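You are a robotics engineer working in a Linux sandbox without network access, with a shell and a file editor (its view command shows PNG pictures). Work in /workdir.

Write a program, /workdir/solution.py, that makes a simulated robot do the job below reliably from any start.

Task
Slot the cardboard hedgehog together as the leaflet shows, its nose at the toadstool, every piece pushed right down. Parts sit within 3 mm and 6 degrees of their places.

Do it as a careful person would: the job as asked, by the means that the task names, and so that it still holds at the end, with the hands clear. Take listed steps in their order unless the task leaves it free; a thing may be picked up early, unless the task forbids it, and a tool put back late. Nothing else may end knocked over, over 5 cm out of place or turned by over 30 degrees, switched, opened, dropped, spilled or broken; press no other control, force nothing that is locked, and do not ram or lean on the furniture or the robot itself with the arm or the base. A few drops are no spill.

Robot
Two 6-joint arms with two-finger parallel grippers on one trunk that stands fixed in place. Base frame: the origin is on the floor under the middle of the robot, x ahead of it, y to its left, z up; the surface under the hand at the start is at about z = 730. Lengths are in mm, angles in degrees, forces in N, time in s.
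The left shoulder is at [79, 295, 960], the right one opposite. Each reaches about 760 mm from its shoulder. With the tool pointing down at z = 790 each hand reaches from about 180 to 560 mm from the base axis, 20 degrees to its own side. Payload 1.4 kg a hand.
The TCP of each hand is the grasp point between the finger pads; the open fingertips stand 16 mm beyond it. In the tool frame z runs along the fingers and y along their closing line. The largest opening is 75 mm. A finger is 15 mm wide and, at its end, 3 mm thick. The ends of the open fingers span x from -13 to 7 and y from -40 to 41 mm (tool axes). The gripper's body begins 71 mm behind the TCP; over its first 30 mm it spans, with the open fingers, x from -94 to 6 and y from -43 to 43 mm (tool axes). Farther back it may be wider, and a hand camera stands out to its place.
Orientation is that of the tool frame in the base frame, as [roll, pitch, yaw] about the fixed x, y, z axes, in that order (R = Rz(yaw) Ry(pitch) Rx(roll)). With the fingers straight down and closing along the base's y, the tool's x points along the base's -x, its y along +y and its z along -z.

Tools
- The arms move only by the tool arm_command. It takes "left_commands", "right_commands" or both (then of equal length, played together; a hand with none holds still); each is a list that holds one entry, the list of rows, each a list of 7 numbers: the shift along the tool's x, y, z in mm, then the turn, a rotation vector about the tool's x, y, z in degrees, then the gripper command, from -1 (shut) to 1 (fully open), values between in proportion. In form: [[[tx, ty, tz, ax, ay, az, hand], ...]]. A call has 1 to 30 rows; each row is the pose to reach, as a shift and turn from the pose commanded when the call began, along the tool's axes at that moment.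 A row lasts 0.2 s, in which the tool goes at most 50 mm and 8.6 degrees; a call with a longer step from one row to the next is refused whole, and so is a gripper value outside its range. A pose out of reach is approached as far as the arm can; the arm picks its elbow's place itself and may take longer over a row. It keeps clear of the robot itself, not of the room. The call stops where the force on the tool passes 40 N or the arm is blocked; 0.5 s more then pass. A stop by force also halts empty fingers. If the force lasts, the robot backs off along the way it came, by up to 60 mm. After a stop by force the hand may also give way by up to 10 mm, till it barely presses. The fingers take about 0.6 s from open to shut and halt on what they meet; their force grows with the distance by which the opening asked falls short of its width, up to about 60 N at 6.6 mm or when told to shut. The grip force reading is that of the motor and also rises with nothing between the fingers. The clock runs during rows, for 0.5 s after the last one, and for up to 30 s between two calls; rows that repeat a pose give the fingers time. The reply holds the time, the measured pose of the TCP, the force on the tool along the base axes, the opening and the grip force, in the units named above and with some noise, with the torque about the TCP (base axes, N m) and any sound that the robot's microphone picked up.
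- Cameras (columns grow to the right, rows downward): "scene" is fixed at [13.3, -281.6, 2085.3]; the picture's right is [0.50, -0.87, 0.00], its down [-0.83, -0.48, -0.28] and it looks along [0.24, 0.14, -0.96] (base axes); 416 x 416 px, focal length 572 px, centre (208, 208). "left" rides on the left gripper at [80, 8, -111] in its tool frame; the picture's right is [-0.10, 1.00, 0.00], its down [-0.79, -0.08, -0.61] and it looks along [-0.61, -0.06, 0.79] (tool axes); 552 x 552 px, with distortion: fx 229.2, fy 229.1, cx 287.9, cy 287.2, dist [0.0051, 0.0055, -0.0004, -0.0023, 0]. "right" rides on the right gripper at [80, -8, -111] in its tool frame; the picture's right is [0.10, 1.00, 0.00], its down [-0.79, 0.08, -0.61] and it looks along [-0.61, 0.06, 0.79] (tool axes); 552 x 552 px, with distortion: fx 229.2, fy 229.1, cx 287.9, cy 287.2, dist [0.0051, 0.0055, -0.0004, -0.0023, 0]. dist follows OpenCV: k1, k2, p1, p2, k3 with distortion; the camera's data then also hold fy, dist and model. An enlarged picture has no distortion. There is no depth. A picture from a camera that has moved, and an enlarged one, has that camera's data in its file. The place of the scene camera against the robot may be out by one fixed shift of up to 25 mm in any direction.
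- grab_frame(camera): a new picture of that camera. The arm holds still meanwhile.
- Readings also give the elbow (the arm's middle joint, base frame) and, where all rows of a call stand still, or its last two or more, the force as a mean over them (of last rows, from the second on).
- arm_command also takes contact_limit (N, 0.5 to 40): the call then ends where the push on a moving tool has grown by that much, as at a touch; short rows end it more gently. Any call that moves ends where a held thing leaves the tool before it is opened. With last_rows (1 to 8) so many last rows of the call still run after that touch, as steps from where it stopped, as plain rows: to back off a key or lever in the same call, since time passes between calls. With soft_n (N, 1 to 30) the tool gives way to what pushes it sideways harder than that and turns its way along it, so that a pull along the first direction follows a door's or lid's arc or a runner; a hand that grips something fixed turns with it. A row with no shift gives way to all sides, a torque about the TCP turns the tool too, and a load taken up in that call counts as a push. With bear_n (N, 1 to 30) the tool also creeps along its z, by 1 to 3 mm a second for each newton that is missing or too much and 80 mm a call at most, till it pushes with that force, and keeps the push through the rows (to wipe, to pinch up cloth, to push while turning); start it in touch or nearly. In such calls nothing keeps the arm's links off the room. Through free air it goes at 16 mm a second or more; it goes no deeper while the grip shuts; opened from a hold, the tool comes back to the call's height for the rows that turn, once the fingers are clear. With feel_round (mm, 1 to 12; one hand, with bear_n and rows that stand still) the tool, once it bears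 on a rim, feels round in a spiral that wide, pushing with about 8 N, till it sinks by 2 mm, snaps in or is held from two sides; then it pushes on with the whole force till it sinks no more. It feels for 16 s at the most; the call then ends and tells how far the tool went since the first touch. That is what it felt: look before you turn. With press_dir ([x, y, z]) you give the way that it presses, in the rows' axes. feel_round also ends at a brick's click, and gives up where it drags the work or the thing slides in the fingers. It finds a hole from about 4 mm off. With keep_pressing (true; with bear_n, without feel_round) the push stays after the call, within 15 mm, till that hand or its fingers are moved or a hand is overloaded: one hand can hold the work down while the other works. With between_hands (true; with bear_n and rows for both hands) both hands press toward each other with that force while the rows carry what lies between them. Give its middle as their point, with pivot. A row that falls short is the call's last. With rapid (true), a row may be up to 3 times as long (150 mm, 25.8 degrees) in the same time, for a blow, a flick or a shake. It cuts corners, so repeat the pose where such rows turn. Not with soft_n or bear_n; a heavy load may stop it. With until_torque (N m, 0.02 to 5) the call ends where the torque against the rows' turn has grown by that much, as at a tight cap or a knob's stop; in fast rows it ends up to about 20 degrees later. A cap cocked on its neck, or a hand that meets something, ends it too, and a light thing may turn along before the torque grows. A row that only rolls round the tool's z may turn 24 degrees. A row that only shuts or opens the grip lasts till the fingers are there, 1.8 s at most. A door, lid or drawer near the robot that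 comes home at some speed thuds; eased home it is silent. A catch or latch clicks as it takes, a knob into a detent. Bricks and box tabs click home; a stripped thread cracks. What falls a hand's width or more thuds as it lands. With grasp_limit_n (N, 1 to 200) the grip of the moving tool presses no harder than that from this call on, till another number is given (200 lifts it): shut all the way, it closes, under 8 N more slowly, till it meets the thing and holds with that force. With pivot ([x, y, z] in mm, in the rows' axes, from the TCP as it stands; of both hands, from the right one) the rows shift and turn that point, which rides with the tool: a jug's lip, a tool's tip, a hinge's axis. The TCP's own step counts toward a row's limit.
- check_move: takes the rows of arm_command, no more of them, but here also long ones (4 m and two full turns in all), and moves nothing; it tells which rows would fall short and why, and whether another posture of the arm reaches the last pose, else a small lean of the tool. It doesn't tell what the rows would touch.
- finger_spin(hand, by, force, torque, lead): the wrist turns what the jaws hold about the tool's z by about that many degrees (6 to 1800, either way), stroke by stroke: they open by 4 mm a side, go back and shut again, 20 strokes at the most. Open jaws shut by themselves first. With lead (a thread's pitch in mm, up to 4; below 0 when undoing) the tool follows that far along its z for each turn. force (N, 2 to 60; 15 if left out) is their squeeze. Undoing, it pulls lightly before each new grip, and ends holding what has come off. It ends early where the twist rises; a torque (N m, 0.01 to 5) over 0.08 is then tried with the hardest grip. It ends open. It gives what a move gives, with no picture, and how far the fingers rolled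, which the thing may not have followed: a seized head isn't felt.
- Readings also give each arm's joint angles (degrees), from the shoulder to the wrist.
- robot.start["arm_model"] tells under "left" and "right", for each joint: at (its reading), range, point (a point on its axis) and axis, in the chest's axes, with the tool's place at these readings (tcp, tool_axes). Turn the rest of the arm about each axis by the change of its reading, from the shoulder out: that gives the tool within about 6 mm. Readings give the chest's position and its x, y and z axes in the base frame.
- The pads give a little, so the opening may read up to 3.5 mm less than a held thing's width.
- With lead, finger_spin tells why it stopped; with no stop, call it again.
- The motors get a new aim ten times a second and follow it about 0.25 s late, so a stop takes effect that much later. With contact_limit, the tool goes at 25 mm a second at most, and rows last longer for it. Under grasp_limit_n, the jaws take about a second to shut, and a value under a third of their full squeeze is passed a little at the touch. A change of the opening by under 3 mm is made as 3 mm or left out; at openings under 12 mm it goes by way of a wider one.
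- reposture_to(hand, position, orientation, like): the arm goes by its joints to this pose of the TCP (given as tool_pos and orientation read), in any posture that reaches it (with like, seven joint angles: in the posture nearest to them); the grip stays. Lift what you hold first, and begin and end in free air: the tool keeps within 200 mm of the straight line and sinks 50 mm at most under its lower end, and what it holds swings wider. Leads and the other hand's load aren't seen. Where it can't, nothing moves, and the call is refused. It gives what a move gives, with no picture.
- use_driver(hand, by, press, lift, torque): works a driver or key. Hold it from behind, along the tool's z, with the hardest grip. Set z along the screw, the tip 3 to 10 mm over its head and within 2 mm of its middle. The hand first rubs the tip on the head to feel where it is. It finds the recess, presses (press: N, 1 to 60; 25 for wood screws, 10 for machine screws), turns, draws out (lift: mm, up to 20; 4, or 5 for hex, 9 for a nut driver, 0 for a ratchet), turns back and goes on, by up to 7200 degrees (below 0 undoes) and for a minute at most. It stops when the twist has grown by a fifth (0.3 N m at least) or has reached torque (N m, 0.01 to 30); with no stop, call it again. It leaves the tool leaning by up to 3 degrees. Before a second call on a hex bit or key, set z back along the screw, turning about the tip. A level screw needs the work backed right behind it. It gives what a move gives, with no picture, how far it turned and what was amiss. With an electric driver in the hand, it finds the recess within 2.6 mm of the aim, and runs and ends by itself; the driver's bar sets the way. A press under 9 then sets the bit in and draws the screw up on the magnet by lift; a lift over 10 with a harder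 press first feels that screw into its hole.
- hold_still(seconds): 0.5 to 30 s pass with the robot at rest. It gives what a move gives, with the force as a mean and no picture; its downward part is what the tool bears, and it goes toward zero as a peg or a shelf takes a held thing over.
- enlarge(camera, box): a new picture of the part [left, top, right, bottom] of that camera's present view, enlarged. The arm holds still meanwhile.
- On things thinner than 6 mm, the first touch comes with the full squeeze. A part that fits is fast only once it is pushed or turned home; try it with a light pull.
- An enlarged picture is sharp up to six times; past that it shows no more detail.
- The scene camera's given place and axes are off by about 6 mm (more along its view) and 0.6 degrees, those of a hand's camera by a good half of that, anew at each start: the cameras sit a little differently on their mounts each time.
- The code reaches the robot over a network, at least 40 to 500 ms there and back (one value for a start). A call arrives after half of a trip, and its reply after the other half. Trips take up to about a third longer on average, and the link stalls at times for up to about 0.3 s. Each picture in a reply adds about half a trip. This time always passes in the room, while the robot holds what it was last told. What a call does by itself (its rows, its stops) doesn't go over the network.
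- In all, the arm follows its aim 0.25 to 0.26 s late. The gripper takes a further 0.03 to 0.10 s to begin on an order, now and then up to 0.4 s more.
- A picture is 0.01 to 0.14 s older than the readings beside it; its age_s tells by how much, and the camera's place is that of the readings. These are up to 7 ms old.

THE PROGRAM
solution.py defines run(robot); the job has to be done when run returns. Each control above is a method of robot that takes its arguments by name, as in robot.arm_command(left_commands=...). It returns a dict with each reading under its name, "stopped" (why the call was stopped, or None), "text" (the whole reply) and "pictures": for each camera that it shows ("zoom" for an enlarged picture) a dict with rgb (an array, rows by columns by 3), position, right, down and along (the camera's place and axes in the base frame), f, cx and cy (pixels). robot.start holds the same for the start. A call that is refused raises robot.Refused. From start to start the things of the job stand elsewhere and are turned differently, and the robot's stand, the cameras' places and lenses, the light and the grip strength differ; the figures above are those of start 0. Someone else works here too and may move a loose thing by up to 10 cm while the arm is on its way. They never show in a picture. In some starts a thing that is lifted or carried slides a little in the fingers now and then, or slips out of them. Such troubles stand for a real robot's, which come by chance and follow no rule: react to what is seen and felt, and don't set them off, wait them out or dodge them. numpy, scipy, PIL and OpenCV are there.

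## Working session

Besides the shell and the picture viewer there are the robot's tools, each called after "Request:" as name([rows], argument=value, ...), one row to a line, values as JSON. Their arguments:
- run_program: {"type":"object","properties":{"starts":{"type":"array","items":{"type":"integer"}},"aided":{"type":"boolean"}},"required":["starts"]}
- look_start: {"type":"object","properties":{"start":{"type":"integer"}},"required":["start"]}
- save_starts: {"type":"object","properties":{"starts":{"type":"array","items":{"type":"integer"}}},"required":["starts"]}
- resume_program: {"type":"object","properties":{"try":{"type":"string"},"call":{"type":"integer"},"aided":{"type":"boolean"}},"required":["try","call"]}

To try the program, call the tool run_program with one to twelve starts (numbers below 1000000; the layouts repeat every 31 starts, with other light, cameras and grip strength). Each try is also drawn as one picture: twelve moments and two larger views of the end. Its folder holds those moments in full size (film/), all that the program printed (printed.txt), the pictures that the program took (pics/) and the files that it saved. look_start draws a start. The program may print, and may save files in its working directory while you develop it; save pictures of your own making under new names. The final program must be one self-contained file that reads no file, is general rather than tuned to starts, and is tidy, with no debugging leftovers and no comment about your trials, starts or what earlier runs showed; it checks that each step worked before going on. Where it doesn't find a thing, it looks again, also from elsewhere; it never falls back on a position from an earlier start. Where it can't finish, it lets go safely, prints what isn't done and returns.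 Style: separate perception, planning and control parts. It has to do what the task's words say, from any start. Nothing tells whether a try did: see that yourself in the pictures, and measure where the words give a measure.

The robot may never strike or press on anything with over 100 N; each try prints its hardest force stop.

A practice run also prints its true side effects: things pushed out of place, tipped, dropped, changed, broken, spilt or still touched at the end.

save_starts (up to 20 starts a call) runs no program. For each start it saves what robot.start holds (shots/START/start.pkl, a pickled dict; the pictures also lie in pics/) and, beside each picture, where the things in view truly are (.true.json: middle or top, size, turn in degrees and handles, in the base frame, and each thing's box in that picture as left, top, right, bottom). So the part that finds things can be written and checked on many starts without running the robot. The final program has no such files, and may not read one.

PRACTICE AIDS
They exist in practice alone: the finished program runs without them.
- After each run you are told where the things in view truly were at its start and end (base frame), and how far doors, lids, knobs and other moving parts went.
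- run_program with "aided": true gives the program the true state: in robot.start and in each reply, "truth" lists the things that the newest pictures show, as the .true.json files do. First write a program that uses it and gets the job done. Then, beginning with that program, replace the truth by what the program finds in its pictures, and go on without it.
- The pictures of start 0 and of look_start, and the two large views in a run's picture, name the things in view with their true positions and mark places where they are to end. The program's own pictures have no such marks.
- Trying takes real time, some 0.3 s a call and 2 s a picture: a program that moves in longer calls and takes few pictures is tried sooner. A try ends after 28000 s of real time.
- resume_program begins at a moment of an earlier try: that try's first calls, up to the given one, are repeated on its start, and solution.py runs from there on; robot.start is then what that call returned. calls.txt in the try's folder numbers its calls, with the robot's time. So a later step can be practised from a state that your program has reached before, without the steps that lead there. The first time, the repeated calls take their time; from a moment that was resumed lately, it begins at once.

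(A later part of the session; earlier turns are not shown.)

```bash
cd /workdir && cat dev/c5_arm.py dev/c7_run.py
```

```text
# ======================================================================================
# Control: one arm
# ======================================================================================


class Trouble(Exception):
    """A step did not work."""


class Calibration:
    """Where an arm's camera truly is in the kit frame at given motor angles. The unknowns are the
    joints' offsets, the camera's seat and the kit's place; every located picture refines them."""
    SPREAD = np.array([2.5] * 6 + [4, 4, 4, 0.5, 0.5, 0.5, 25, 25, 8, 0.2, 0.2, 4])

    def __init__(self, chain, seat, kit):
        self.chain, self.nominal_seat, self.nominal_kit = chain, seat, kit
        self.sightings = []
        self.values, self.covariance = np.zeros(18), np.diag(self.SPREAD ** 2)
        self.offsets, self.seat, self.kit = self.unpacked(self.values)

    def unpacked(self, values):
        return values[:6], nudged(self.nominal_seat, values[6:12]), nudged(self.nominal_kit, values[12:])

    def camera(self, joints):
        return inverse(self.kit) @ self.chain.links(joints + self.offsets)[0] @ self.seat

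    def joints(self, camera, near, limits):
        """The motor angles that put the camera at a pose, and by how much they miss it."""
        tool = self.kit @ camera @ inverse(self.seat)
        joints, miss = self.chain.solve(tool, near + self.offsets, limits + self.offsets[:, None])
        return joints - self.offsets, miss

    def model(self, values, postures):
        offsets, seat, kit = self.unpacked(values)
        return inverse(kit) @ self.chain.links(postures + offsets)[0] @ seat

    def learn(self, joints, camera):
        """Refits the model, and lets the camera's seat take up what is left over at this posture."""
        self.sightings = [s for s in self.sightings if np.abs(s[0] - joints).max() > 6][-19:] + [(joints, camera)]
        postures, cameras = map(np.array, zip(*self.sightings))
        self.values, _, self.covariance = robust_fit(
            lambda values: (gap(self.model(values, postures), cameras) * [1, 1, 1, 5, 5, 5]).ravel(),
            18, 2.0, self.SPREAD, self.values, rounds=3)
        self.offsets, self.seat, self.kit = self.unpacked(self.values)
        self.seat = self.seat @ inverse(self.camera(joints)) @ camera

    def doubt(self, joints):
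        """By how many mm what the camera sees at this posture may be out of place."""
        postures = np.array([self.sightings[-1][0], joints])
        back = np.linalg.inv(self.model(self.values, postures))
        spots = np.array([carry(back @ self.model(self.values + error, postures), [(0, -130, 270)])
                          for error in np.linalg.cholesky(self.covariance).T])
        return 3 + 1.5 * np.linalg.norm(spots[:, 1] - spots[:, 0])


class Arm:
    """Moves an arm's hand to poses in the kit frame, and takes its pictures."""
    STIFFNESS = np.radians([80, 80, 80, 10, 10, 10]) * 1000
    FRICTION = np.array([0.17, 0.2, 0.1, 0.1, 0.15, 0.15])
    PLAY = 0.1
    STRAIGHT_ELBOW = 22.0
    PARKING = np.array([-25.0, 0, 105, 60, 90, 0])

    def __init__(self, robot, side, kit):
        self.robot, self.side = robot, side
        self.chain = Chain(robot.start, side)
        self.limits = self.chain.limits + [2, -2]
        self.limits[2, 0] = self.STRAIGHT_ELBOW
        self.heading, self.bias, self.slack = np.zeros(6), np.zeros(6), 0.0
        self.note(robot.start)
        self.aim, self.width, self.span = self.joints, self.opening, CARD
        self.lens = View(robot.start["pictures"][side])
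        self.mount = inverse(self.tool) @ self.lens.reported
        self.outward = 1 if side == "left" else -1
        self.calibration = Calibration(self.chain, self.mount, kit)
        self.fingers = inverse(self.mount)
        self.gains = 1

    def note(self, reply):
        """Takes in the readings; those of the tool's pose are finer than those of the joints."""
        rotation = Rotation.from_euler("xyz", reply[self.side + "_orientation"], degrees=True).as_matrix()
        self.tool = pose(reply[self.side + "_tool_pos"], rotation)
        rough = np.array(reply[self.side + "_joint angles"])[self.chain.used]
        self.joints = self.chain.solve(self.tool, rough, self.chain.limits + [-5, 5])[0]
        self.joints[0] += self.slack
        self.opening = reply[self.side + "_opening"]
        self.force = reply[self.side + "_wrist_force"]  #DEV

    def hand_at(self, joints):
        return self.calibration.camera(joints) @ self.fingers

    @property
    def hand(self):
        return self.hand_at(self.joints)

    def posture(self, hands, near=None):
        """The joint angles for hand poses, and how well they keep from the limits (negative: out of reach).
        A nearly straight elbow counts most, because the hand then follows the motors poorly."""
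        if near is None:
            towards = (self.calibration.kit @ hands)[..., :3, 3] - self.chain.points[0]
            near = np.tile([0.0, 40, 80, 45, 90, 0], hands.shape[:-2] + (1,))
            near[..., 0] = -self.outward * np.degrees(np.arctan2(towards[..., 1], towards[..., 0]))
        joints, miss = self.calibration.joints(hands @ inverse(self.fingers), near, self.limits)
        unsure = 2 * self.calibration.offsets
        above = (joints - self.limits[:, 0] + np.minimum(unsure, 0)) * (1, 1, 0.3, 1, 1, 1)
        below = self.limits[:, 1] - joints - np.maximum(unsure, 0)
        return joints, np.maximum(np.minimum(above, below).min(-1), 0) - miss

    def balls(self, joints):
        """Spheres that cover the arm in the base frame: centres and radii."""
        tool, _, points = self.chain.links(joints)
        shoulder, elbow, wrist = (points[..., k, None, :] for k in (1, 2, 3))
        shares = np.linspace(0.2, 1, 5)[:, None]
        hand = carry(tool, [(-44, 0, -165), (-44, 0, -100), (65, 0, -120), (-18, 0, -38), (0, 0, 0)])
        centres = np.concatenate([shoulder + shares * (elbow - shoulder), elbow + shares * (wrist - elbow), hand], -2)
        return centres, np.array([45] * 10 + [50, 68, 48, 45, 20])

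    def play(self, aims, widths=None, **options):
        """Sends the motors through postures, one for each row, with the fingers at the widths."""
        widths = np.broadcast_to(np.minimum(self.width if widths is None else widths, 75), len(aims))
        for first in range(0, len(aims), 30):
            part, openings = np.array(aims[first:first + 30]), widths[first:first + 30]
            steps = inverse(self.chain.links(self.aim)[0]) @ self.chain.links(part)[0]
            rows = np.c_[steps[:, :3, 3], turn_of(steps[:, :3, :3]), openings / 37.5 - 1]
            try:
                reply = self.robot.arm_command(**{self.side + "_commands": [rows.tolist()]}, **options)
            except self.robot.Refused as reason:
                raise Trouble(f"a move of the {self.side} arm was refused: {reason}") from reason
            self.note(reply)
            self.aim, self.width = part[-1], openings[-1]
            LOG('     J', self.side[0], len(part), self.joints.round(1), (self.aim - self.joints).round(1), np.round(self.force))
            if reply["stopped"] or np.abs(self.aim - self.joints).max() > 9:
                LOG('STOPPED', reply["stopped"], (self.aim - self.joints).round(1))
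                self.aim = self.joints
                raise Trouble(f"the {self.side} arm was held up ({reply['stopped'] or 'it lags behind its aim'})")

    def follow(self, postures, width=None, bends=None, rest=1):
        """Goes through postures, each aimed a little beyond to overcome the joints' friction.
        What a move without load falls short is added to the aims that follow."""
        aims = []
        for step, posture in zip(np.diff([self.joints, *postures], axis=0), postures):
            self.heading = np.clip(self.heading + 16 * step, -1, 1)
            self.slack = np.clip(self.slack - step[0], -self.PLAY, self.PLAY)
            aims.append(posture + self.bias + self.heading * self.FRICTION)
        aims = list(np.array(aims) + (0 if bends is None else bends))
        self.play(self.within_row_limits(aims) + aims[-1:] * rest, width)
        if bends is None:
            if np.abs(self.aim - self.bias - self.joints).max() > 1:
                self.play([self.aim] * 3)
            self.bias = np.clip(0.9 * self.bias + 0.4 * np.clip(postures[-1] - self.joints, -0.6, 0.6), -1.5, 1.5)

    def within_row_limits(self, aims):
        rows, last = [], self.aim
        for aim in aims:
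            step = gap(*self.chain.links(np.array([last, aim]))[0])
            count = int(max(np.linalg.norm(step[:3]) / 42, np.linalg.norm(step[3:]) / 7.5)) + 1
            rows += [last + (aim - last) * k / count for k in range(1, count + 1)]
            last = aim
        return rows

    def trace(self, hands, forces=None, point=None, width=None, rest=1):
        """Takes the hand through poses. It pushes with the forces, through a point fixed to the hand."""
        hands = np.array(hands)
        postures, ease = self.posture(hands, self.joints)
        if ease.min() < -3:
            raise Trouble(f"the {self.side} arm can't reach far enough")
        bends = None
        if forces is not None:
            to_base = self.calibration.kit[:3, :3].T
            forces, levers = np.array(forces, float) @ to_base, hands[:, :3, :3] @ point @ to_base
            wrenches = np.c_[np.degrees(forces), np.cross(levers, forces)]
            bends = (wrenches[:, None] @ self.chain.forward(postures)[1])[:, 0] / self.STIFFNESS
        self.follow(postures, width, bends, rest)

    def move(self, goal, pace=25.0, width=None, rest=1):
        """Moves the hand in a straight line, by 'pace' mm a row."""
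        start = self.hand
        step = gap(start, goal)
        count = int(max(np.linalg.norm(step[:3]) / pace, np.linalg.norm(step[3:]) / 6)) + 1
        self.trace([between(start, goal, k / count) for k in range(1, count + 1)], width=width, rest=rest)

    def travel(self, path, width=None):
        """Runs along a planned route, slowly at both ends."""
        steps = gap(*(self.hand_at(part) for part in (path[:-1], path[1:])))
        sizes = np.maximum(np.linalg.norm(steps[:, :3], axis=1), 5 * np.linalg.norm(steps[:, 3:], axis=1))
        length = np.r_[0, np.cumsum(sizes + 1e-6)]
        shares = np.linspace(0, 1, int(length[-1] / 22) + 3)[1:]
        marks = length[-1] * (shares - 0.7 * np.sin(2 * np.pi * shares) / (2 * np.pi))
        self.follow(np.stack([np.interp(marks, length, column) for column in path.T], 1), width)

    def grip(self, width):
        self.play([self.aim] * 5, width)

    def pinch(self, span):
        """Shuts the fingers in stages, so that the arm has time to centre itself on the card.
        From edge to edge they press only lightly, or it might buckle."""
        self.span = span
        widths = [span + 10, span + 6.5, span + 3, span - 0.5, 0, 0, 0, 0]
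        self.play([self.aim] * 8, widths, grasp_limit_n=200 if span == CARD else 10)

    @property
    def holds_card(self):
        return self.width == 0 and abs(self.opening + 0.5 - self.span) < 1.6 + 0.08 * self.span

    def shift_frame(self, origin):
        """Starts the calibration afresh, in a kit frame that stands at the pose 'origin' in the present one."""
        self.calibration = Calibration(self.chain, self.mount, self.calibration.kit @ origin)

    def picture(self, focus=None):
        """A picture, enlarged on the points 'focus' if given, with the camera's pose as the calibration has it."""
        if focus is None:
            view = View(self.robot.grab_frame(camera=self.side)["pictures"][self.side])
        else:
            pixels = np.clip(self.lens.project(focus, self.calibration.camera(self.joints))[0], 0, self.lens.size)
            half = np.clip(np.ptp(pixels, axis=0).max() / 2 + 12, 46, 170)
            middle = np.clip((pixels.min(0) + pixels.max(0)) / 2, half, self.lens.size - half)
            box = np.r_[middle - half, middle + half].tolist()
            view = View(self.robot.enlarge(camera=self.side, box=box)["pictures"]["zoom"])
        view.pose = self.calibration.camera(self.joints)
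        view.tint(self.gains)
        return view



def run(robot):
    builder = Builder(robot)
    try:
        builder.get_ready()
        for seats in LEAFLET:
            for k in range(len(seats)):
                builder.fill(seats[k:])
    except Trouble as trouble:
        print(f"Stopped, because {trouble}.")
    try:
        builder.withdraw()
    except Trouble as trouble:
        print(f"The hands are not parked, because {trouble}.")
    missing = builder.scene.missing()
    print("Not fitted: " + ", ".join(missing) if missing else "The hedgehog is complete.")
```

```bash
cd /workdir && sed -n 1,290p dev/c6_build.py
```

```text
# ======================================================================================
# Control: the job
# ======================================================================================

AROUND_PLINTH = rectangle(-15, 0, 85, 140, 10)
LEAN = 8.0
GOOD_VIEW = 0.5
AHEAD = (450, 0, 750)  # Where the search for the plinth begins, in the base frame.


class Builder:
    """Gets both arms' bearings, keeps track of the scene, and has the leaflet's seats filled."""

    def __init__(self, robot):
        self.arms = [Arm(robot, side, pose(AHEAD)) for side in ("left", "right")]
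        self.scene = Scene()

    def other(self, arm):
        return self.arms[arm is self.arms[0]]

    def hands(self):
        return [part for arm in self.arms for part in hand_parts(arm.hand, arm.opening)]

    def look(self, arm, focus=None):
        """Takes a picture, and corrects the arm's calibration and the plinth's place by it.
        Gives the picture, or None if it doesn't show where it was taken."""
        scene, view, doubt = self.scene, arm.picture(focus), min(arm.calibration.doubt(arm.joints), 30)
        guess = view.pose  #DEV
        fix = locate_camera(view, doubt, scene.plinth, scene.plinth_spread, scene.on_mat() + self.hands())
        if not fix:
            LOG(arm.side, 'look UNSOUND', round(doubt,1))
            keep(f'bad{len(OUT):03d}',view,(guess,doubt,scene.plinth,scene.plinth_spread,scene.on_mat() + self.hands()))
            return None if focus is None else self.look(arm)
        LOG(arm.side, 'look', gap(guess, view.pose).round(1), 'doubt', round(doubt,1), round(np.linalg.norm(carry(guess,(0,-130,270))-carry(view.pose,(0,-130,270))),1), fix.rim_count, fix.grid_count, round(fix.rim_agreement,2), round(fix.grid_agreement,2), gap(np.eye(4), fix.plinth)[[0,1,5]].round(1))
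        arm.calibration.learn(arm.joints, view.pose)
        scene.move_plinth(fix.plinth, fix.spread)
        return view

    def look_at_plinth(self, arm):
        return self.look(arm, carry(self.scene.plinth, AROUND_PLINTH))

    def go(self, arm, posture, width=None, piece=None):
        """Takes an arm to a posture, round the things and the other arm."""
        body = hand_points(max(arm.opening, width or 0))
        if piece:
            body = np.r_[body, carry(inverse(arm.hand) @ piece.pose, piece.shape.rim_points(5))]
        path = plan_route(arm, posture, body, self.scene.things(but=piece), self.other(arm))
        if path is None:
            raise Trouble(f"the {arm.side} arm finds no free way")
        arm.travel(path, width)

    def park(self, arm, piece=None):
        if np.abs(arm.joints - arm.PARKING).max() > 2:
            self.go(arm, arm.PARKING, piece=piece)

    def search_plinth(self, arm):
        """Looks from several places till the plinth is in a picture. Gives that picture, with its pose
        taken from the plinth, and where the plinth stands in the arm's kit frame."""
        for x, y in ((20, 40), (20, -100), (20, 200), (-80, 40), (120, 40)):
            self.go(arm, plan_overview(arm, (x, y * arm.outward, 0), 64), 75)
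            view = arm.picture()
            guess = view.pose
            fixes = [camera_by_plinth(view, guess, 30, pose(rotation=(0, 0, yaw))) for yaw in (0, 180)]
            fix = max(fixes, key=lambda f: f.rim_count)
            LOG('search', arm.side, x, y, fix[3:], gap(guess, fix.camera).round(1), arm.joints.round())
            if fix.rim_count > 220 and fix.rim_agreement > 0.8:
                view.pose = inverse(fix.plinth) @ fix.camera
                return view, guess @ inverse(view.pose)
        raise Trouble("the plinth is nowhere to be seen")

    def find_bearings(self, arm):
        """Ties an arm's calibration to the kit. The first arm to do so also lays the kit frame on the mat's grid."""
        scene = self.scene
        view, seen_at = self.search_plinth(arm)
        arm.gains = white_balance(view)
        view.tint(arm.gains)
        first = scene.plinth_spread is None
        if first:
            scene.move_plinth(pose((*-grid_crossing(view), 0)), np.array([1.5, 1.5, 0.5]))
        origin = level(seen_at) @ inverse(scene.plinth)
        for shifted in self.arms if first else [arm]:
            shifted.shift_frame(origin)
        arm.calibration.learn(arm.joints, scene.plinth @ view.pose)
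        if not self.look(arm):
            raise Trouble("the mat's grid can't be made out")

    def gauge_fingers(self, arm):
        """Finds where the fingers truly are before the arm's camera, with the bright plinth behind them."""
        for x in (-60, -45, -75):
            self.go(arm, arm.posture(facing(self.scene.plinth[:3, 3] + (x, 30 * arm.outward, 130), 0, 10))[0], 75)
            self.look(arm)
            focus = carry(arm.hand, finger_edges(75)[0])
            shots = [(arm.picture(focus), arm.opening)]
            arm.grip(24)
            fingers, share = locate_fingers(shots + [(arm.picture(focus), arm.opening)], arm.fingers)
            LOG('fingers',gap(arm.fingers,fingers).round(2),share)
            if share > 0.6:
                arm.fingers = fingers
                return
        raise Trouble(f"the {arm.side} fingers can't be made out")

    def overviews(self, arm, shift, focus=None):
        """Pictures from above one half of the mat, and close-ups of the points 'focus' if given.
        Each comes with what the hands hide in it."""
        sights = []
        for y, elevation in ((40, 78), (40, 48), (130, 64), (220, 64), (310, 64)):
            self.go(arm, plan_overview(arm, (-60, (y + shift) * arm.outward, 0), elevation - abs(shift) / 5), 75)
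            view = self.look(arm)
            if view:
                sights.append((view, self.hands()))
            if view and focus is not None and view.inside(view.project(focus)[0], 0).all():
                sights.append((arm.picture(focus), self.hands()))
        self.park(arm)
        return sights

    def survey(self):
        """Finds the pieces that are still to be fitted; looks from further places while any is missing."""
        scene, sights = self.scene, []
        wanted, last_seen = scene.missing(), [(piece.name, piece.pose) for piece in scene.pieces]
        for shift in (0, 45, -30):
            for arm in self.arms:
                sights += self.overviews(arm, shift)
            built = [(PLINTH, scene.plinth)] + [(piece.shape, piece.pose) for piece in scene.pieces if piece.seated]
            found, left_over = recognise(wanted, sights, built, last_seen)
            LOG('survey', len(sights), len(found), [(n, gap(np.eye(4), inverse(scene.plinth) @ p)[[0,1,5]].round().astype(int).tolist()) for n, p in found])
            for k,(v,bl) in enumerate(sights): keep(f'ov_{len(OUT):03d}',v,(scene.plinth,bl))
            if len(found) == len(wanted):
                break
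        scene.set_out(found)
        scene.surroundings = [(DECK[0], inverse(between(*(arm.calibration.kit for arm in self.arms), 0.5)) @ DECK[1])]
        if len(found) < len(wanted):  # A missing piece may stand on any footprint that is left over.
            scene.surroundings += [(block(length + 10, 10, 80), place) for place, length, _ in left_over]

    def seek(self, piece):
        """Looks for a stray piece till close-ups bear out the best guess; tells whether they do."""
        sights, others = [], self.scene.on_mat(but=piece)
        for shift in (0, 45, -30, 20):
            guess = piece.pose
            for arm in self.arms:
                seen = self.overviews(arm, shift, carry(guess, piece.shape.rim_points(20)))
                sights += [(view, others + hands) for view, hands in seen]
            piece.pose, share = find_stray(piece.name, sights, self.scene.plinth, guess)
            LOG('seek', piece.name, len(sights), round(share,2), gap(np.eye(4), piece.pose).round(1), piece.pose[:3,1].round(2))
            if share > 0.55 and same_spot(guess, piece.pose):
                return True
        return False

    def measure(self, piece, arms, spread, shifts=()):
        """Refines a piece's pose by close-ups, trying it also as shifted along its own axes.
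        Gives the share of its outline that each picture showed."""
        corners = carry(piece.pose, piece.shape.rim_points(20))
        sights = [(arm.picture(corners), self.scene.things(but=piece) + self.hands()) for arm in arms]
        before = piece.pose  #DEV
        fits = [locate_piece(piece.shape, sights, piece.pose @ pose(shift), spread) for shift in ((0, 0, 0), *shifts)]
        piece.pose, shares = max(fits, key=lambda fit: sum(fit[1]) + 0.12 * (fit is fits[0]))
        LOG('measure', piece.name, gap(np.eye(4), inverse(before) @ piece.pose).round(1), np.round(shares, 2), [(gap(np.eye(4), inverse(before) @ p)[:3].round(1).tolist(), np.round(s, 2).tolist()) for p, s in fits if np.abs(gap(p, piece.pose)[:3]).max() > 1])
        for k,(v,bl) in enumerate(sights): keep(f'{len(OUT):03d}_{piece.name}',v,(piece.name,piece.pose,before,spread,bl))
        return shares

    def get_ready(self):
        for arm in self.arms:
            self.park(arm)
        for arm in self.arms:
            self.find_bearings(arm)
            self.park(arm)
        self.survey()
        for arm in self.arms:
            self.gauge_fingers(arm)
            self.park(arm)

    def plan(self, seats):
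        """The plan for the first of the seats. A stray piece goes first, because it may lie in the way."""
        pieces = [piece for piece in self.scene.pieces if piece.name == seats[0].name and not piece.seated]
        if not pieces:
            raise Trouble(f"no {seats[0].name} stands on the mat")
        plan = plan_step([piece for piece in pieces if piece.astray] or pieces, seats, self.arms, self.scene)[0]
        LOG('=====', plan.piece.name, plan.arm and plan.arm.side, round(plan.score,1), plan.arm and (carry(plan.grip,(0,0,16)).round(), plan.grip[:3,2].round(2)))
        return plan

    def hand_over(self, handover):
        """One arm lifts a stray piece and holds it out for the other. Gives the plan which that one goes on with."""
        with Hold(self, handover.giving) as giver:
            giver.take()
            giver.carry_to(handover.meeting)
            self.look(giver.arm)
            giver.confirm_hold()
            with Hold(self, handover.taking) as taker:
                taker.seize([giver.arm, taker.arm], [2, 2, 2, 4, 4, 4])
                giver.let_go()
        return handover.taking._replace(grip=taker.grip)

    def attempt(self, seats, detours):
        """Gets a piece into the first of the seats, if need be by way of the other hand or an empty holder."""
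        plan = self.plan(seats)
        leg = detours and plan_detour(plan, self.arms, self.scene) or plan
        handover = plan.piece.astray and leg.score < 8 and plan_handover(plan.piece, seats[0], self.arms, self.scene)
        if handover:
            leg = self.hand_over(handover)
        if not leg.seat.final:
            LOG('DETOUR', leg.arm.side, round(leg.score,1), leg.seat.pose[:3,3].round(), leg.grip[:3,2].round(2))
            with Fitting(self, leg) as fitting:
                fitting.move_over()
            leg = self.plan(seats)
        with Fitting(self, leg) as fitting:
            fitting.run()

    def fill(self, seats):
        """Fills the first of the seats that are left in a step of the leaflet. After a mishap it looks afresh."""
        for tries_left in range(4, -1, -1):
            try:
                return self.attempt(seats, tries_left > 1)
            except Trouble as trouble:
                LOG('MISHAP', trouble)
                if not tries_left:
                    raise
                print(f"Trying again, because {trouble}.")
            self.withdraw()
            self.scene.doubt_plinth(3.0)
            if not any(self.seek(piece) for piece in self.scene.pieces if piece.astray):
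                self.survey()

    def withdraw(self):
        """Parks both arms, the one further from the plinth first unless the other is in its way."""
        near, far = sorted(self.arms, key=lambda arm: np.linalg.norm(arm.hand[:3, 3]))
        with suppress(Trouble):
            self.park(far)
        self.park(near)
        self.park(far)


class Hold:
    """One arm's hold on a piece, from gripping it to letting go. A 'with' block frees the hand after a mishap."""

    def __init__(self, builder, plan):
        if plan.arm is None:
            raise Trouble(f"there is no room to grip the {plan.piece.name}")
        self.builder, self.scene = builder, builder.scene
        self.piece, self.arm, self.grip, self.span = plan.piece, plan.arm, plan.grip, plan.span
        self.engaged = plan.arm.holds_card

    def __enter__(self):
        return self

    def __exit__(self, kind, *_):
        if kind is Trouble:
            self.abandon()
            self.piece.pose, self.piece.astray = self.piece.home, True

    def track(self):
        self.piece.pose = self.arm.hand @ inverse(self.grip)

    def confirm_hold(self):
        self.track()
        if not self.arm.holds_card:
            raise Trouble(f"the {self.piece.name} has slipped out of the fingers")

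    def drawn_back(self, hand):
        """Where a hand is free of the piece: above one that stands in a slot, else back along the fingers."""
        return hand @ DRAWN_BACK if self.piece.astray else raised(hand, 45)

    def seize(self, lookers, spread):
        """Comes near the piece, has it measured by some arms' cameras, and grips it."""
        builder, arm, piece = self.builder, self.arm, self.piece
        builder.go(arm, arm.posture(self.drawn_back(piece.pose @ self.grip))[0], opening_for(self.span))
        for looker in lookers:
            builder.look(looker)
        if max(builder.measure(piece, lookers, spread, [(0, 2, 0), (0, -2, 0)])) < 0.25:
            raise Trouble(f"the {piece.name} isn't seen where it was")
        self.engaged, goal = True, piece.pose @ self.grip
        arm.move(between(goal, self.drawn_back(goal), 0.18), pace=10)
        builder.look(arm)
        arm.move(goal, pace=4)
        arm.pinch(self.span)
        if not arm.holds_card:
            raise Trouble(f"the fingers missed the {piece.name}")
        builder.look(arm)
        LOG('took', gap(self.grip, inverse(piece.pose) @ arm.hand).round(1), arm.opening, arm.force)
        if self.span == CARD:
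            self.grip = held_flat(inverse(piece.pose) @ arm.hand)

    def take(self):
        """Picks the piece up, unless the arm holds it already."""
        if not self.arm.holds_card:
            standing = [1.2, 1, 0.3, 1, 0.3, min(1.2, 60 / self.piece.shape.high[0])]
            self.seize([self.arm], [1] * 6 if self.piece.astray else standing)
            self.arm.move(raised(self.arm.hand, 35), pace=5)
        self.confirm_hold()

    def carry_to(self, place):
```

```bash
cd /workdir && sed -n 290,560p dev/c6_build.py
```

```text
    def carry_to(self, place):
        self.track()
        self.builder.go(self.arm, self.arm.posture(place @ self.grip)[0], piece=self.piece)
        self.track()

    def let_go(self):
        """Opens the fingers so that they keep clear of both the piece and its neighbours, and draws the hand back."""
        things = self.scene.things(but=self.piece)

        def room(play):
            return min(play / 2, clearance(carry(self.arm.hand, hand_points(self.span + play)), things))

        self.arm.grip(self.span + max((OPEN_TO_LEAVE - CARD, 11, 15), key=room))
        self.arm.move(self.drawn_back(self.arm.hand), pace=7)
        self.engaged = False

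    def lay_down(self):
        """Lowers the held piece till it all but touches what lies beneath it."""
        self.track()
        body = np.r_[carry(self.arm.hand, hand_points(self.span)), carry(self.piece.pose, self.piece.shape.rim_points(5))]
        drops = np.arange(2.0, 400, 2)
        free = clearance(body - drops[:, None, None] * (0, 0, 1), self.scene.things(but=self.piece)) > 2
        self.arm.move(raised(self.arm.hand, 2 - drops[free.argmin()]), pace=10)

    def abandon(self):
        with suppress(Trouble):
            if self.arm.holds_card:
                self.lay_down()
        for _ in range(3):
            with suppress(Trouble):
                if self.engaged:
                    self.let_go()


class Fitting(Hold):
    """The way of one piece to its seat: one arm carries it while the other watches."""

    def __init__(self, builder, plan):
        super().__init__(builder, plan)
        self.seat, self.watcher = plan.seat, builder.other(plan.arm)

    @property
    def target(self):
        return self.scene.plinth @ self.seat.pose

    def offset(self):
        """Where the held piece is in its seat's frame, as the hand tells it."""
        self.track()
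        return gap(np.eye(4), inverse(self.target) @ self.piece.pose)

    def sense(self):
        self.track()
        self.builder.look(self.arm)
        LOG('  at', self.offset().round(1), self.arm.force)
        return self.offset()

    def steer(self, keys):
        """Takes the held piece through (pose, force) pairs in its seat's frame."""
        self.arm.trace([self.target @ place @ self.grip for place, _ in keys],
                       [self.target[:3, :3] @ force for _, force in keys], inverse(self.grip)[:3, 3])
        LOG('  steered', self.offset().round(1), self.arm.force)
        return self.offset()

    def post_watcher(self, sweep, least_worth=0.0, elsewhere=False):
        """Stands the idle arm where it sees the piece go in and keeps clear of the working arm's postures 'sweep'.
        Tells whether there is such a place with a view that is good enough."""
        watcher, shape, things = self.watcher, self.piece.shape, self.scene.things(but=self.piece)
        hover = raised(self.target, self.seat.depth + 16)
        subjects = [(shape, hover, things + hand_parts(hover @ self.grip, CARD)), (shape, self.target, things)]
        posts = [post for post, worth in plan_posts(watcher, subjects, self.scene.things(), self.arm, sweep)
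                 if worth >= least_worth and not (elsewhere and np.abs(post - watcher.joints).max() < 15)]
        for posture in posts[:6]:
            path = plan_route(watcher, posture, hand_points(watcher.opening), self.scene.things(), self.arm)
            if path is not None:
                watcher.travel(path, width=OPEN_TO_LEAVE)
                LOG('post', watcher.side, watcher.hand[:3,3].round(), watcher.hand[:3,2].round(2), watcher.joints.round())
                self.builder.look(watcher)
                return True
        return False

    def bring(self):
        """Carries the piece to just above its seat."""
        self.piece.astray = False
        self.carry_to(raised(self.target, self.seat.depth + 16))

    def check_grip(self):
        """Measures how the piece sits in the fingers, and where the plinth is; tells whether that worked."""
        self.confirm_hold()
        self.scene.doubt_plinth(1.0)
        self.builder.look_at_plinth(self.watcher)
        for slide in (2, 6):
            self.sense()
            shares = self.builder.measure(self.piece, [self.watcher, self.arm], [slide, 0.5, slide, 0.3, slide, 0.3])
            if shares[0] > 0.35 and shares[1] > 0.2:
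                self.grip = inverse(self.piece.pose) @ self.arm.hand
                return True
        self.track()
        return False

    def enter_tabs(self, shove):
        """Tabs have no lead-in across the card. So the piece leans, dips one edge into the slot, slides that
        edge on to the slot's wall, where it drops in, and only then stands up."""
        depth, body, things = self.seat.depth, hand_points(CARD), self.scene.things(but=self.piece)

        def leaning(way, y, z, lean=LEAN):
            return pose((0, y, z), (-way * lean, 0, 0))

        def room(way):
            hand = self.target @ leaning(way, 0, depth - 4) @ self.grip
            ease = self.arm.posture(hand)[1]
            return clearance(carry(hand, body), things) + min(ease, 10) + ease / 100

        way = max((1, -1), key=room)
        self.line_up(leaning(way, -1.5 * way, depth + 4))
        self.glide(leaning(way, -1.5 * way, depth + 0.5))
        at = self.steer([(leaning(way, way * (3.5 * k - 1.5), depth - 1.5 * k), (0, way * shove * k, -push))
                         for k in (0, 0.35, 0.7, 1, 1) for push in (0.5, 0.5, 2, 2)])
        wags = 0.6 * np.sin(np.arange(10) * np.pi / 3)
        return self.steer([(leaning(way, way * (1 - k), at[2] * (1 - k), LEAN * max(1 - 1.5 * k, 0)),
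                            (wag, way * shove * (1 - k), -2)) for k, wag in zip(np.linspace(0.1, 1, 10), wags)])

    def glide(self, place):
        """Moves the held piece freely to a pose in its seat's frame."""
        self.arm.move(self.target @ place @ self.grip, pace=3)
        LOG('  glided', place[:3,3].round(1), self.offset().round(1), self.arm.force)
        return self.offset()

    def line_up(self, place):
        """Brings the held piece to a pose in its seat's frame, as closely as the arm allows."""
        for _ in range(5):
            for _ in range(3):
                if np.abs(self.glide(place)[:2] - place[:2, 3]).max() < 0.7:
                    break
            if np.abs(self.sense()[:2] - place[:2, 3]).max() < 1.1:
                break

    def enter_slots(self, aside):
        """Crossing slots have flared mouths, which guide the piece on its way straight down. 'aside' shifts
        the aim along the card. Where the piece catches, it circles under a light push, but not on an overhang:
        there any push tips the hedgehog and carries the slot outward, so the aim lies a little that way."""
        depth, outward = self.seat.depth, 0.6 * overhang(self.seat.pose)
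        circle = [(x, y, -1) for x, y in arc(aside, 0, 2.5, range(0, 721, 60))] + [(aside, 0, -2)]
        self.line_up(pose((aside, outward, depth + 4)))
        for height in np.linspace(depth - 3, 2, round(depth / 6)):
            at = self.glide(pose((aside, outward, height)))
            if at[2] > height + 3 and outward:
                at = self.glide(pose((aside, outward, height)))
            elif at[2] > height + 3:
                at = self.steer([(pose((x, y, at[2] + z)), (0, 0, -1)) for x, y, z in circle])
            if at[2] > height + 3:
                break
        return at

    def push_home(self, at):
        """Pushes the piece down where it has entered; tells whether it sits right down.
        On an overhang it only has to be well into its slots, and its own weight does the rest."""
        if self.seat.pose[2, 3] > PLINTH_TOP and overhang(self.seat.pose):
            at = self.sense()
            return at[2] < 5 and abs(at[1]) < 2
        self.steer([(pose((*at[:2], at[2] * share)), (0, 0, -push))
                    for share, push in ((0.5, 1.5), (0, 1.5), (0, 3.5), (0, 3.5))])
        self.scene.doubt_plinth(2.0)
        at = self.sense()
        self.steer([(pose(at[:3]), (0, 0, -push)) for push in (2, 0.5)])
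        return -4.5 < at[2] < 2 and np.abs(at[:2]).max() < 5

    def insert(self):
        """Gets the held piece down into its seat, lifting it and measuring afresh where that fails."""
        depth = self.seat.depth
        for attempt, aside in enumerate((0, 0, 2.5, -2.5, 0)):
            if not self.check_grip():
                LOG('REPOST')
                sweep = self.arm.posture(np.array([self.piece.pose, self.target]) @ self.grip)[0]
                self.post_watcher(sweep, elsewhere=True)
                continue
            at = self.enter_tabs(0.9 + 0.3 * attempt) if self.seat.pose[2, 3] < PLINTH_TOP else self.enter_slots(aside)
            if at[2] < depth / 2 and self.push_home(at):
                return
            LOG('RETRY')
            self.scene.doubt_plinth(3.0)
            self.lift_clear()
        raise Trouble(f"the {self.piece.name} won't go in")

    def lift_clear(self):
        lift = self.seat.depth + 14 - self.offset()[2]
        if lift > 2:
            self.arm.move(raised(self.arm.hand, lift), pace=4)
            self.track()

    def sits_right(self):
        """Looks whether the piece, now free, is right down in its seat."""
        self.piece.pose = self.target
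        self.scene.doubt_plinth(1.0)
        self.builder.look_at_plinth(self.watcher)
        self.builder.look(self.arm)
        self.piece.pose = self.target
        shares = self.builder.measure(self.piece, [self.watcher, self.arm], [0.7, 0.5, 2, 0.7, 1, 0.5], [(0, 0, 6)])
        off = gap(self.target, self.piece.pose)
        LOG('SITS', self.piece.name, off.round(1), np.round(shares, 2))
        return max(shares) > 0.25 and off[2] < 3 and np.abs(off[3:]).max() < 6

    def run(self):
        """Fits the piece. Where the carrying arm's way leaves the watcher no good view, that one comes after it.
        A piece that doesn't sit right once it is free is taken up and fitted again."""
        arm, piece = self.arm, self.piece
        stations = [piece.pose, raised(piece.pose, 60), raised(self.target, self.seat.depth + 40), self.target]
        stations = arm.posture(np.array(stations) @ self.grip)[0]
        posted = self.post_watcher(joint_path([arm.joints, stations[1], *stations], 8), GOOD_VIEW)
        if not posted:
            self.builder.park(self.watcher)
        for _ in range(3):
            self.take()
            self.bring()
            posted = posted or self.post_watcher(joint_path([arm.joints, stations[-1]], 8))
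            if not posted:
                raise Trouble("there is no place to watch from")
            try:
                self.insert()
            except Trouble:
                if arm.holds_card:
                    raise
            self.let_go()
            if self.sits_right():
                piece.pose, piece.seated = self.target, True
                return
        raise Trouble(f"the {piece.name} doesn't sit right")

    def set_down(self):
        """Stands the held piece in the holder that is its seat for now."""
        self.bring()
        for attempt in range(4):
            self.lift_clear()
            self.sense()
            if self.enter_tabs(1.5 + 0.5 * attempt)[2] < HOLDER_HEIGHT / 2:
                break
        self.let_go()
        self.piece.pose = self.piece.home = self.target

    def move_over(self):
        """Takes the piece to the holder that is its seat for now."""
        self.builder.park(self.watcher)
        self.take()
        self.set_down()

    def abandon(self):
        """A piece that is still held goes back into its holder, if need be by way of the arm's parking place."""
        for attempt in range(3):
            with suppress(Trouble):
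                if self.arm.holds_card:
                    self.lift_clear()
                    self.builder.park(self.watcher)
                    if attempt:
                        self.builder.park(self.arm, self.piece)
                    self.seat = self.scene.holder_seat(self.piece.name, self.piece.home)
                    self.set_down()
        super().abandon()


def held_flat(grip):
    """The grip with the piece lying flat between the pads."""
    across = grip[:3, 1] * np.sign(grip[1, 1])
    return pose(grip[:3, 3] * (1, 0, 1), turn(np.degrees(np.cross(across, (0, 1, 0)))) @ grip[:3, :3])
```

```bash
cd /workdir && cat dev/h.py dev/t3.py dev/t6.py dev/mk.sh dev/r6.sh dev/strip.py dev/ed.py; cat dev/ev.py; ls runs | tail -8; du -sh runs; df -h . | tail -1
```

```text
import pickle, glob, os, time, sys
np.set_printoptions(suppress=True,linewidth=170)
class Tap:
    def __init__(s,robot,n=0): s.r=robot; s.n=n; s.start=robot.start; s.Refused=robot.Refused
    def __getattr__(s,name):
        if name.startswith('__') or name=='r': raise AttributeError(name)
        f=getattr(s.r,name)
        def g(**k):
            s.n+=1
            return f(**k)
        return g
    def __getstate__(s): return dict(n=s.n)
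def checkpoint(name,tap,state):
    import copyreg
    for c in list(globals().values()):
        if isinstance(c,type) and c.__module__==Tap.__module__: pass
    class P(pickle.Pickler):
        def persistent_id(self,o):
            if isinstance(o,type) and globals().get(o.__name__) is o: return ('cls',o.__name__)
            if isinstance(o,Slab):
                for k,v in SHAPES.items():
                    if v is o: return ('shape',k)
    P(open(f'ck_{name}.pkl','wb')).dump((tap,state)); LOG('CK',name,'call',tap.n)
def restore(robot,path):
    class U(pickle.Unpickler):
        def persistent_load(self,p): return globals()[p[1]] if p[0]=='cls' else SHAPES[p[1]]
    tap,state=U(open(path,'rb')).load(); tap.r=robot; tap.start=robot.start; tap.Refused=robot.Refused
    return tap,state
OUT={}
def keep(name,v,extra=None):
    OUT[name]=dict(rgb=np.clip(v.rgb,0,255).astype(np.uint8),pose=v.pose,focal=v.focal,centre=v.centre,dist=v.distortion,extra=extra)
def plain(o):
    if isinstance(o,Slab): return ('slab',o.outline,o.half*2)
    if isinstance(o,dict): return {k:plain(v) for k,v in o.items()}
    if isinstance(o,(list,tuple)): return [plain(v) for v in o]
    return o
def dump(): pickle.dump(plain(OUT),open('out.pkl','wb'))
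View0={}
def watch(o,point,size):
    px=View0[o.side].project(np.array(point))[0]; h=size*229/np.linalg.norm(point-View0[o.side].pose[:3,3])/2
    return o.zoom([px[0]-h,px[1]-h,px[0]+h,px[1]+h])
KP=np.radians([80,80,80,10,10,10])*1000
def give(a,q,hand,point,force):
    tool,J=a.chain.forward(q)
    M=np.cross(np.asarray(point)-hand[:3,3],force)
    return (np.degrees(J[:3].T@np.asarray(force,float))+J[3:].T@M)/KP
_LF=[]
def LOG(*a):
    if not _LF: _LF.append(open('log.txt','w'))
    print(*[str(x).replace('np.int64','').replace('np.float64','') for x in a],file=_LF[0],flush=True)

_run=run
_fill=Builder.fill
def _f(self,seats):
    checkpoint(str(sum(p.seated for p in self.scene.pieces)),self.arms[0].robot,self)
    return _fill(self,seats)
Builder.fill=_f
def run(robot):
  try:
    if RESUME:
        robot,b=restore(robot,RESUME)
        todo=[seats[k:] for seats in LEAFLET for k in range(len(seats))]
        for seats in todo[sum(p.seated for p in b.scene.pieces):LAST]: b.fill(seats)
        b.withdraw()
    else: _run(Tap(robot))
  finally:
    dump(); sys.stdout.flush()
RESUME=None
LAST=99

DROP={'on':0}
_bring=Fitting.bring
def bring(self):
    if DROP['on']:
        DROP['on']-=1
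        arm=self.arm
        def play(aims,widths=None):
            k=RNG.integers(1,max(len(aims)-2,2))
            del arm.play
            LOG('DROP at row',k,'of',len(aims), arm.hand_at(aims[min(k,len(aims)-1)])[:3,3].round())
            arm.play(aims[:k+4],np.where(np.arange(len(aims))<k,0,12)[:k+4])
            arm.grip(0)
            raise Trouble('dropped on purpose')
        arm.play=play
    _bring(self)
Fitting.bring=bring
_attempt=Builder.attempt
NCK=[0]
def attempt(self,seats,detours):
    if any(p.astray for p in self.scene.pieces):
        NCK[0]+=1; checkpoint(f's{NCK[0]}',self.arms[0].robot,self)
    return _attempt(self,seats,detours)
Builder.attempt=attempt
class Tap2(Tap): pass
def run(robot):
  global RNG
  RNG=np.random.default_rng(0 if RESUME else int(np.sum(robot.start['pictures']['scene']['rgb'])))
  todo=[seats[k:] for seats in LEAFLET for k in range(len(seats))]
  try:
    if RESUME:
        tap,b=restore(robot,RESUME)
        if OLD:
            i=pickle.load(open(os.path.dirname(RESUME)+'/out.pkl','rb'))[RESUME[-6:-4]]['index']
            for p in b.scene.pieces: p.home,p.astray=p.pose,False
            for a in b.arms: a.span=CARD
            b.scene.pieces[i].astray=True
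            b.seek(b.scene.pieces[i])
        b.fill(todo[sum(p.seated for p in b.scene.pieces)])
    else:
        b=Builder(Tap(robot)); b.get_ready()
        n=RNG.integers(0,17-COUNT)
        for seats in todo[:n]: b.fill(seats)
        for seats in todo[n:n+COUNT]:
            DROP['on']=1
            b.fill(seats); LOG('RECOVERED',seats[0].name); print('recovered',seats[0].name)
    b.withdraw()
  except Trouble as t:
    print('STOP',t); b.withdraw()
  finally:
    dump(); sys.stdout.flush()
RESUME=None
OLD=False
COUNT=4
#!/bin/bash
cd /workdir; cat dev/c[0-9]_*.py "$@" > solution.py; python3 -m py_compile solution.py
#!/bin/bash
# r6.sh CKPATH [OLD]
cd /workdir; dev/mk.sh dev/h.py dev/t6.py; echo "RESUME='/workdir/runs/$1'; OLD=${2:-False}" >> solution.py
import re,glob,sys
parts=[]
for f in sorted(glob.glob('/workdir/dev/c[0-9]_*.py')):
    out=[]
    for l in open(f).read().split('\n'):
        s=l.strip()
        if s.startswith(('LOG(','LOG.last','keep(')) or (s.startswith('for k,(v,bl)') and 'keep(' in s): continue
        if s.endswith('#DEV'): continue
        out.append(l)
    parts.append('\n'.join(out).strip('\n'))
t='\n\n\n'.join(parts)+'\n'
t=re.sub(r'\n{4,}','\n\n\n',t)
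open(sys.argv[1],'w').write(t)
def sub(f,a,b,n=1):
    s=open(f).read(); assert s.count(a)>=1,(f,a); assert n!=1 or s.count(a)==1,(f,a,s.count(a)); open(f,'w').write(s.replace(a,b))
G,K,S,P,A,B,R=['/workdir/dev/'+f for f in ('c1_geom.py','c2_kit.py','c3_see.py','c4_plan.py','c5_arm.py','c6_build.py','c7_run.py')]
from cs import *
import time, multiprocessing as mp; cv2.setNumThreads(0)
def one(tag):
    c=case(tag); t=time.time(); sh=SHAPES[c['name']]; mid=(sh.low+sh.high)/2
    known=c['holders']+[(SHAPES[n],p) for n,p in c['pieces']]
    p,share=find_stray(c['name'],c['sights'],known,c['plinth'],c['home'])
    e=np.linalg.norm(carry(p,mid)-c['mid']); g=[round(np.linalg.norm(carry(q,mid)-c['mid'])) for q in _core.LOG.guesses[:10]]
    return tag,c['name'],round(e),round(share,2),g,round(time.time()-t),p
import _core
if __name__=='__main__':
    tags=sys.argv[1:] or TAGS
    with mp.Pool(2) as P: R=P.map(one,tags,1)
    for r in R:
        if r[2]>4 or r[3]<0.5 or len(tags)<15: print(*r[:6])
    print('ok',sum(r[2]<=7 and r[3]>0.4 for r in R),'of',len(R),'time',np.mean([r[5] for r in R]))
    pickle.dump({r[0]:r[6] for r in R},open('ev.pkl','wb'))
049_start340209
049_start362056
049_start434316
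049_start582283
049_start71132
049_start789646
049_start979659
050_start116872
54G	runs
/dev/vda        252G   57G   25G  70% /
```

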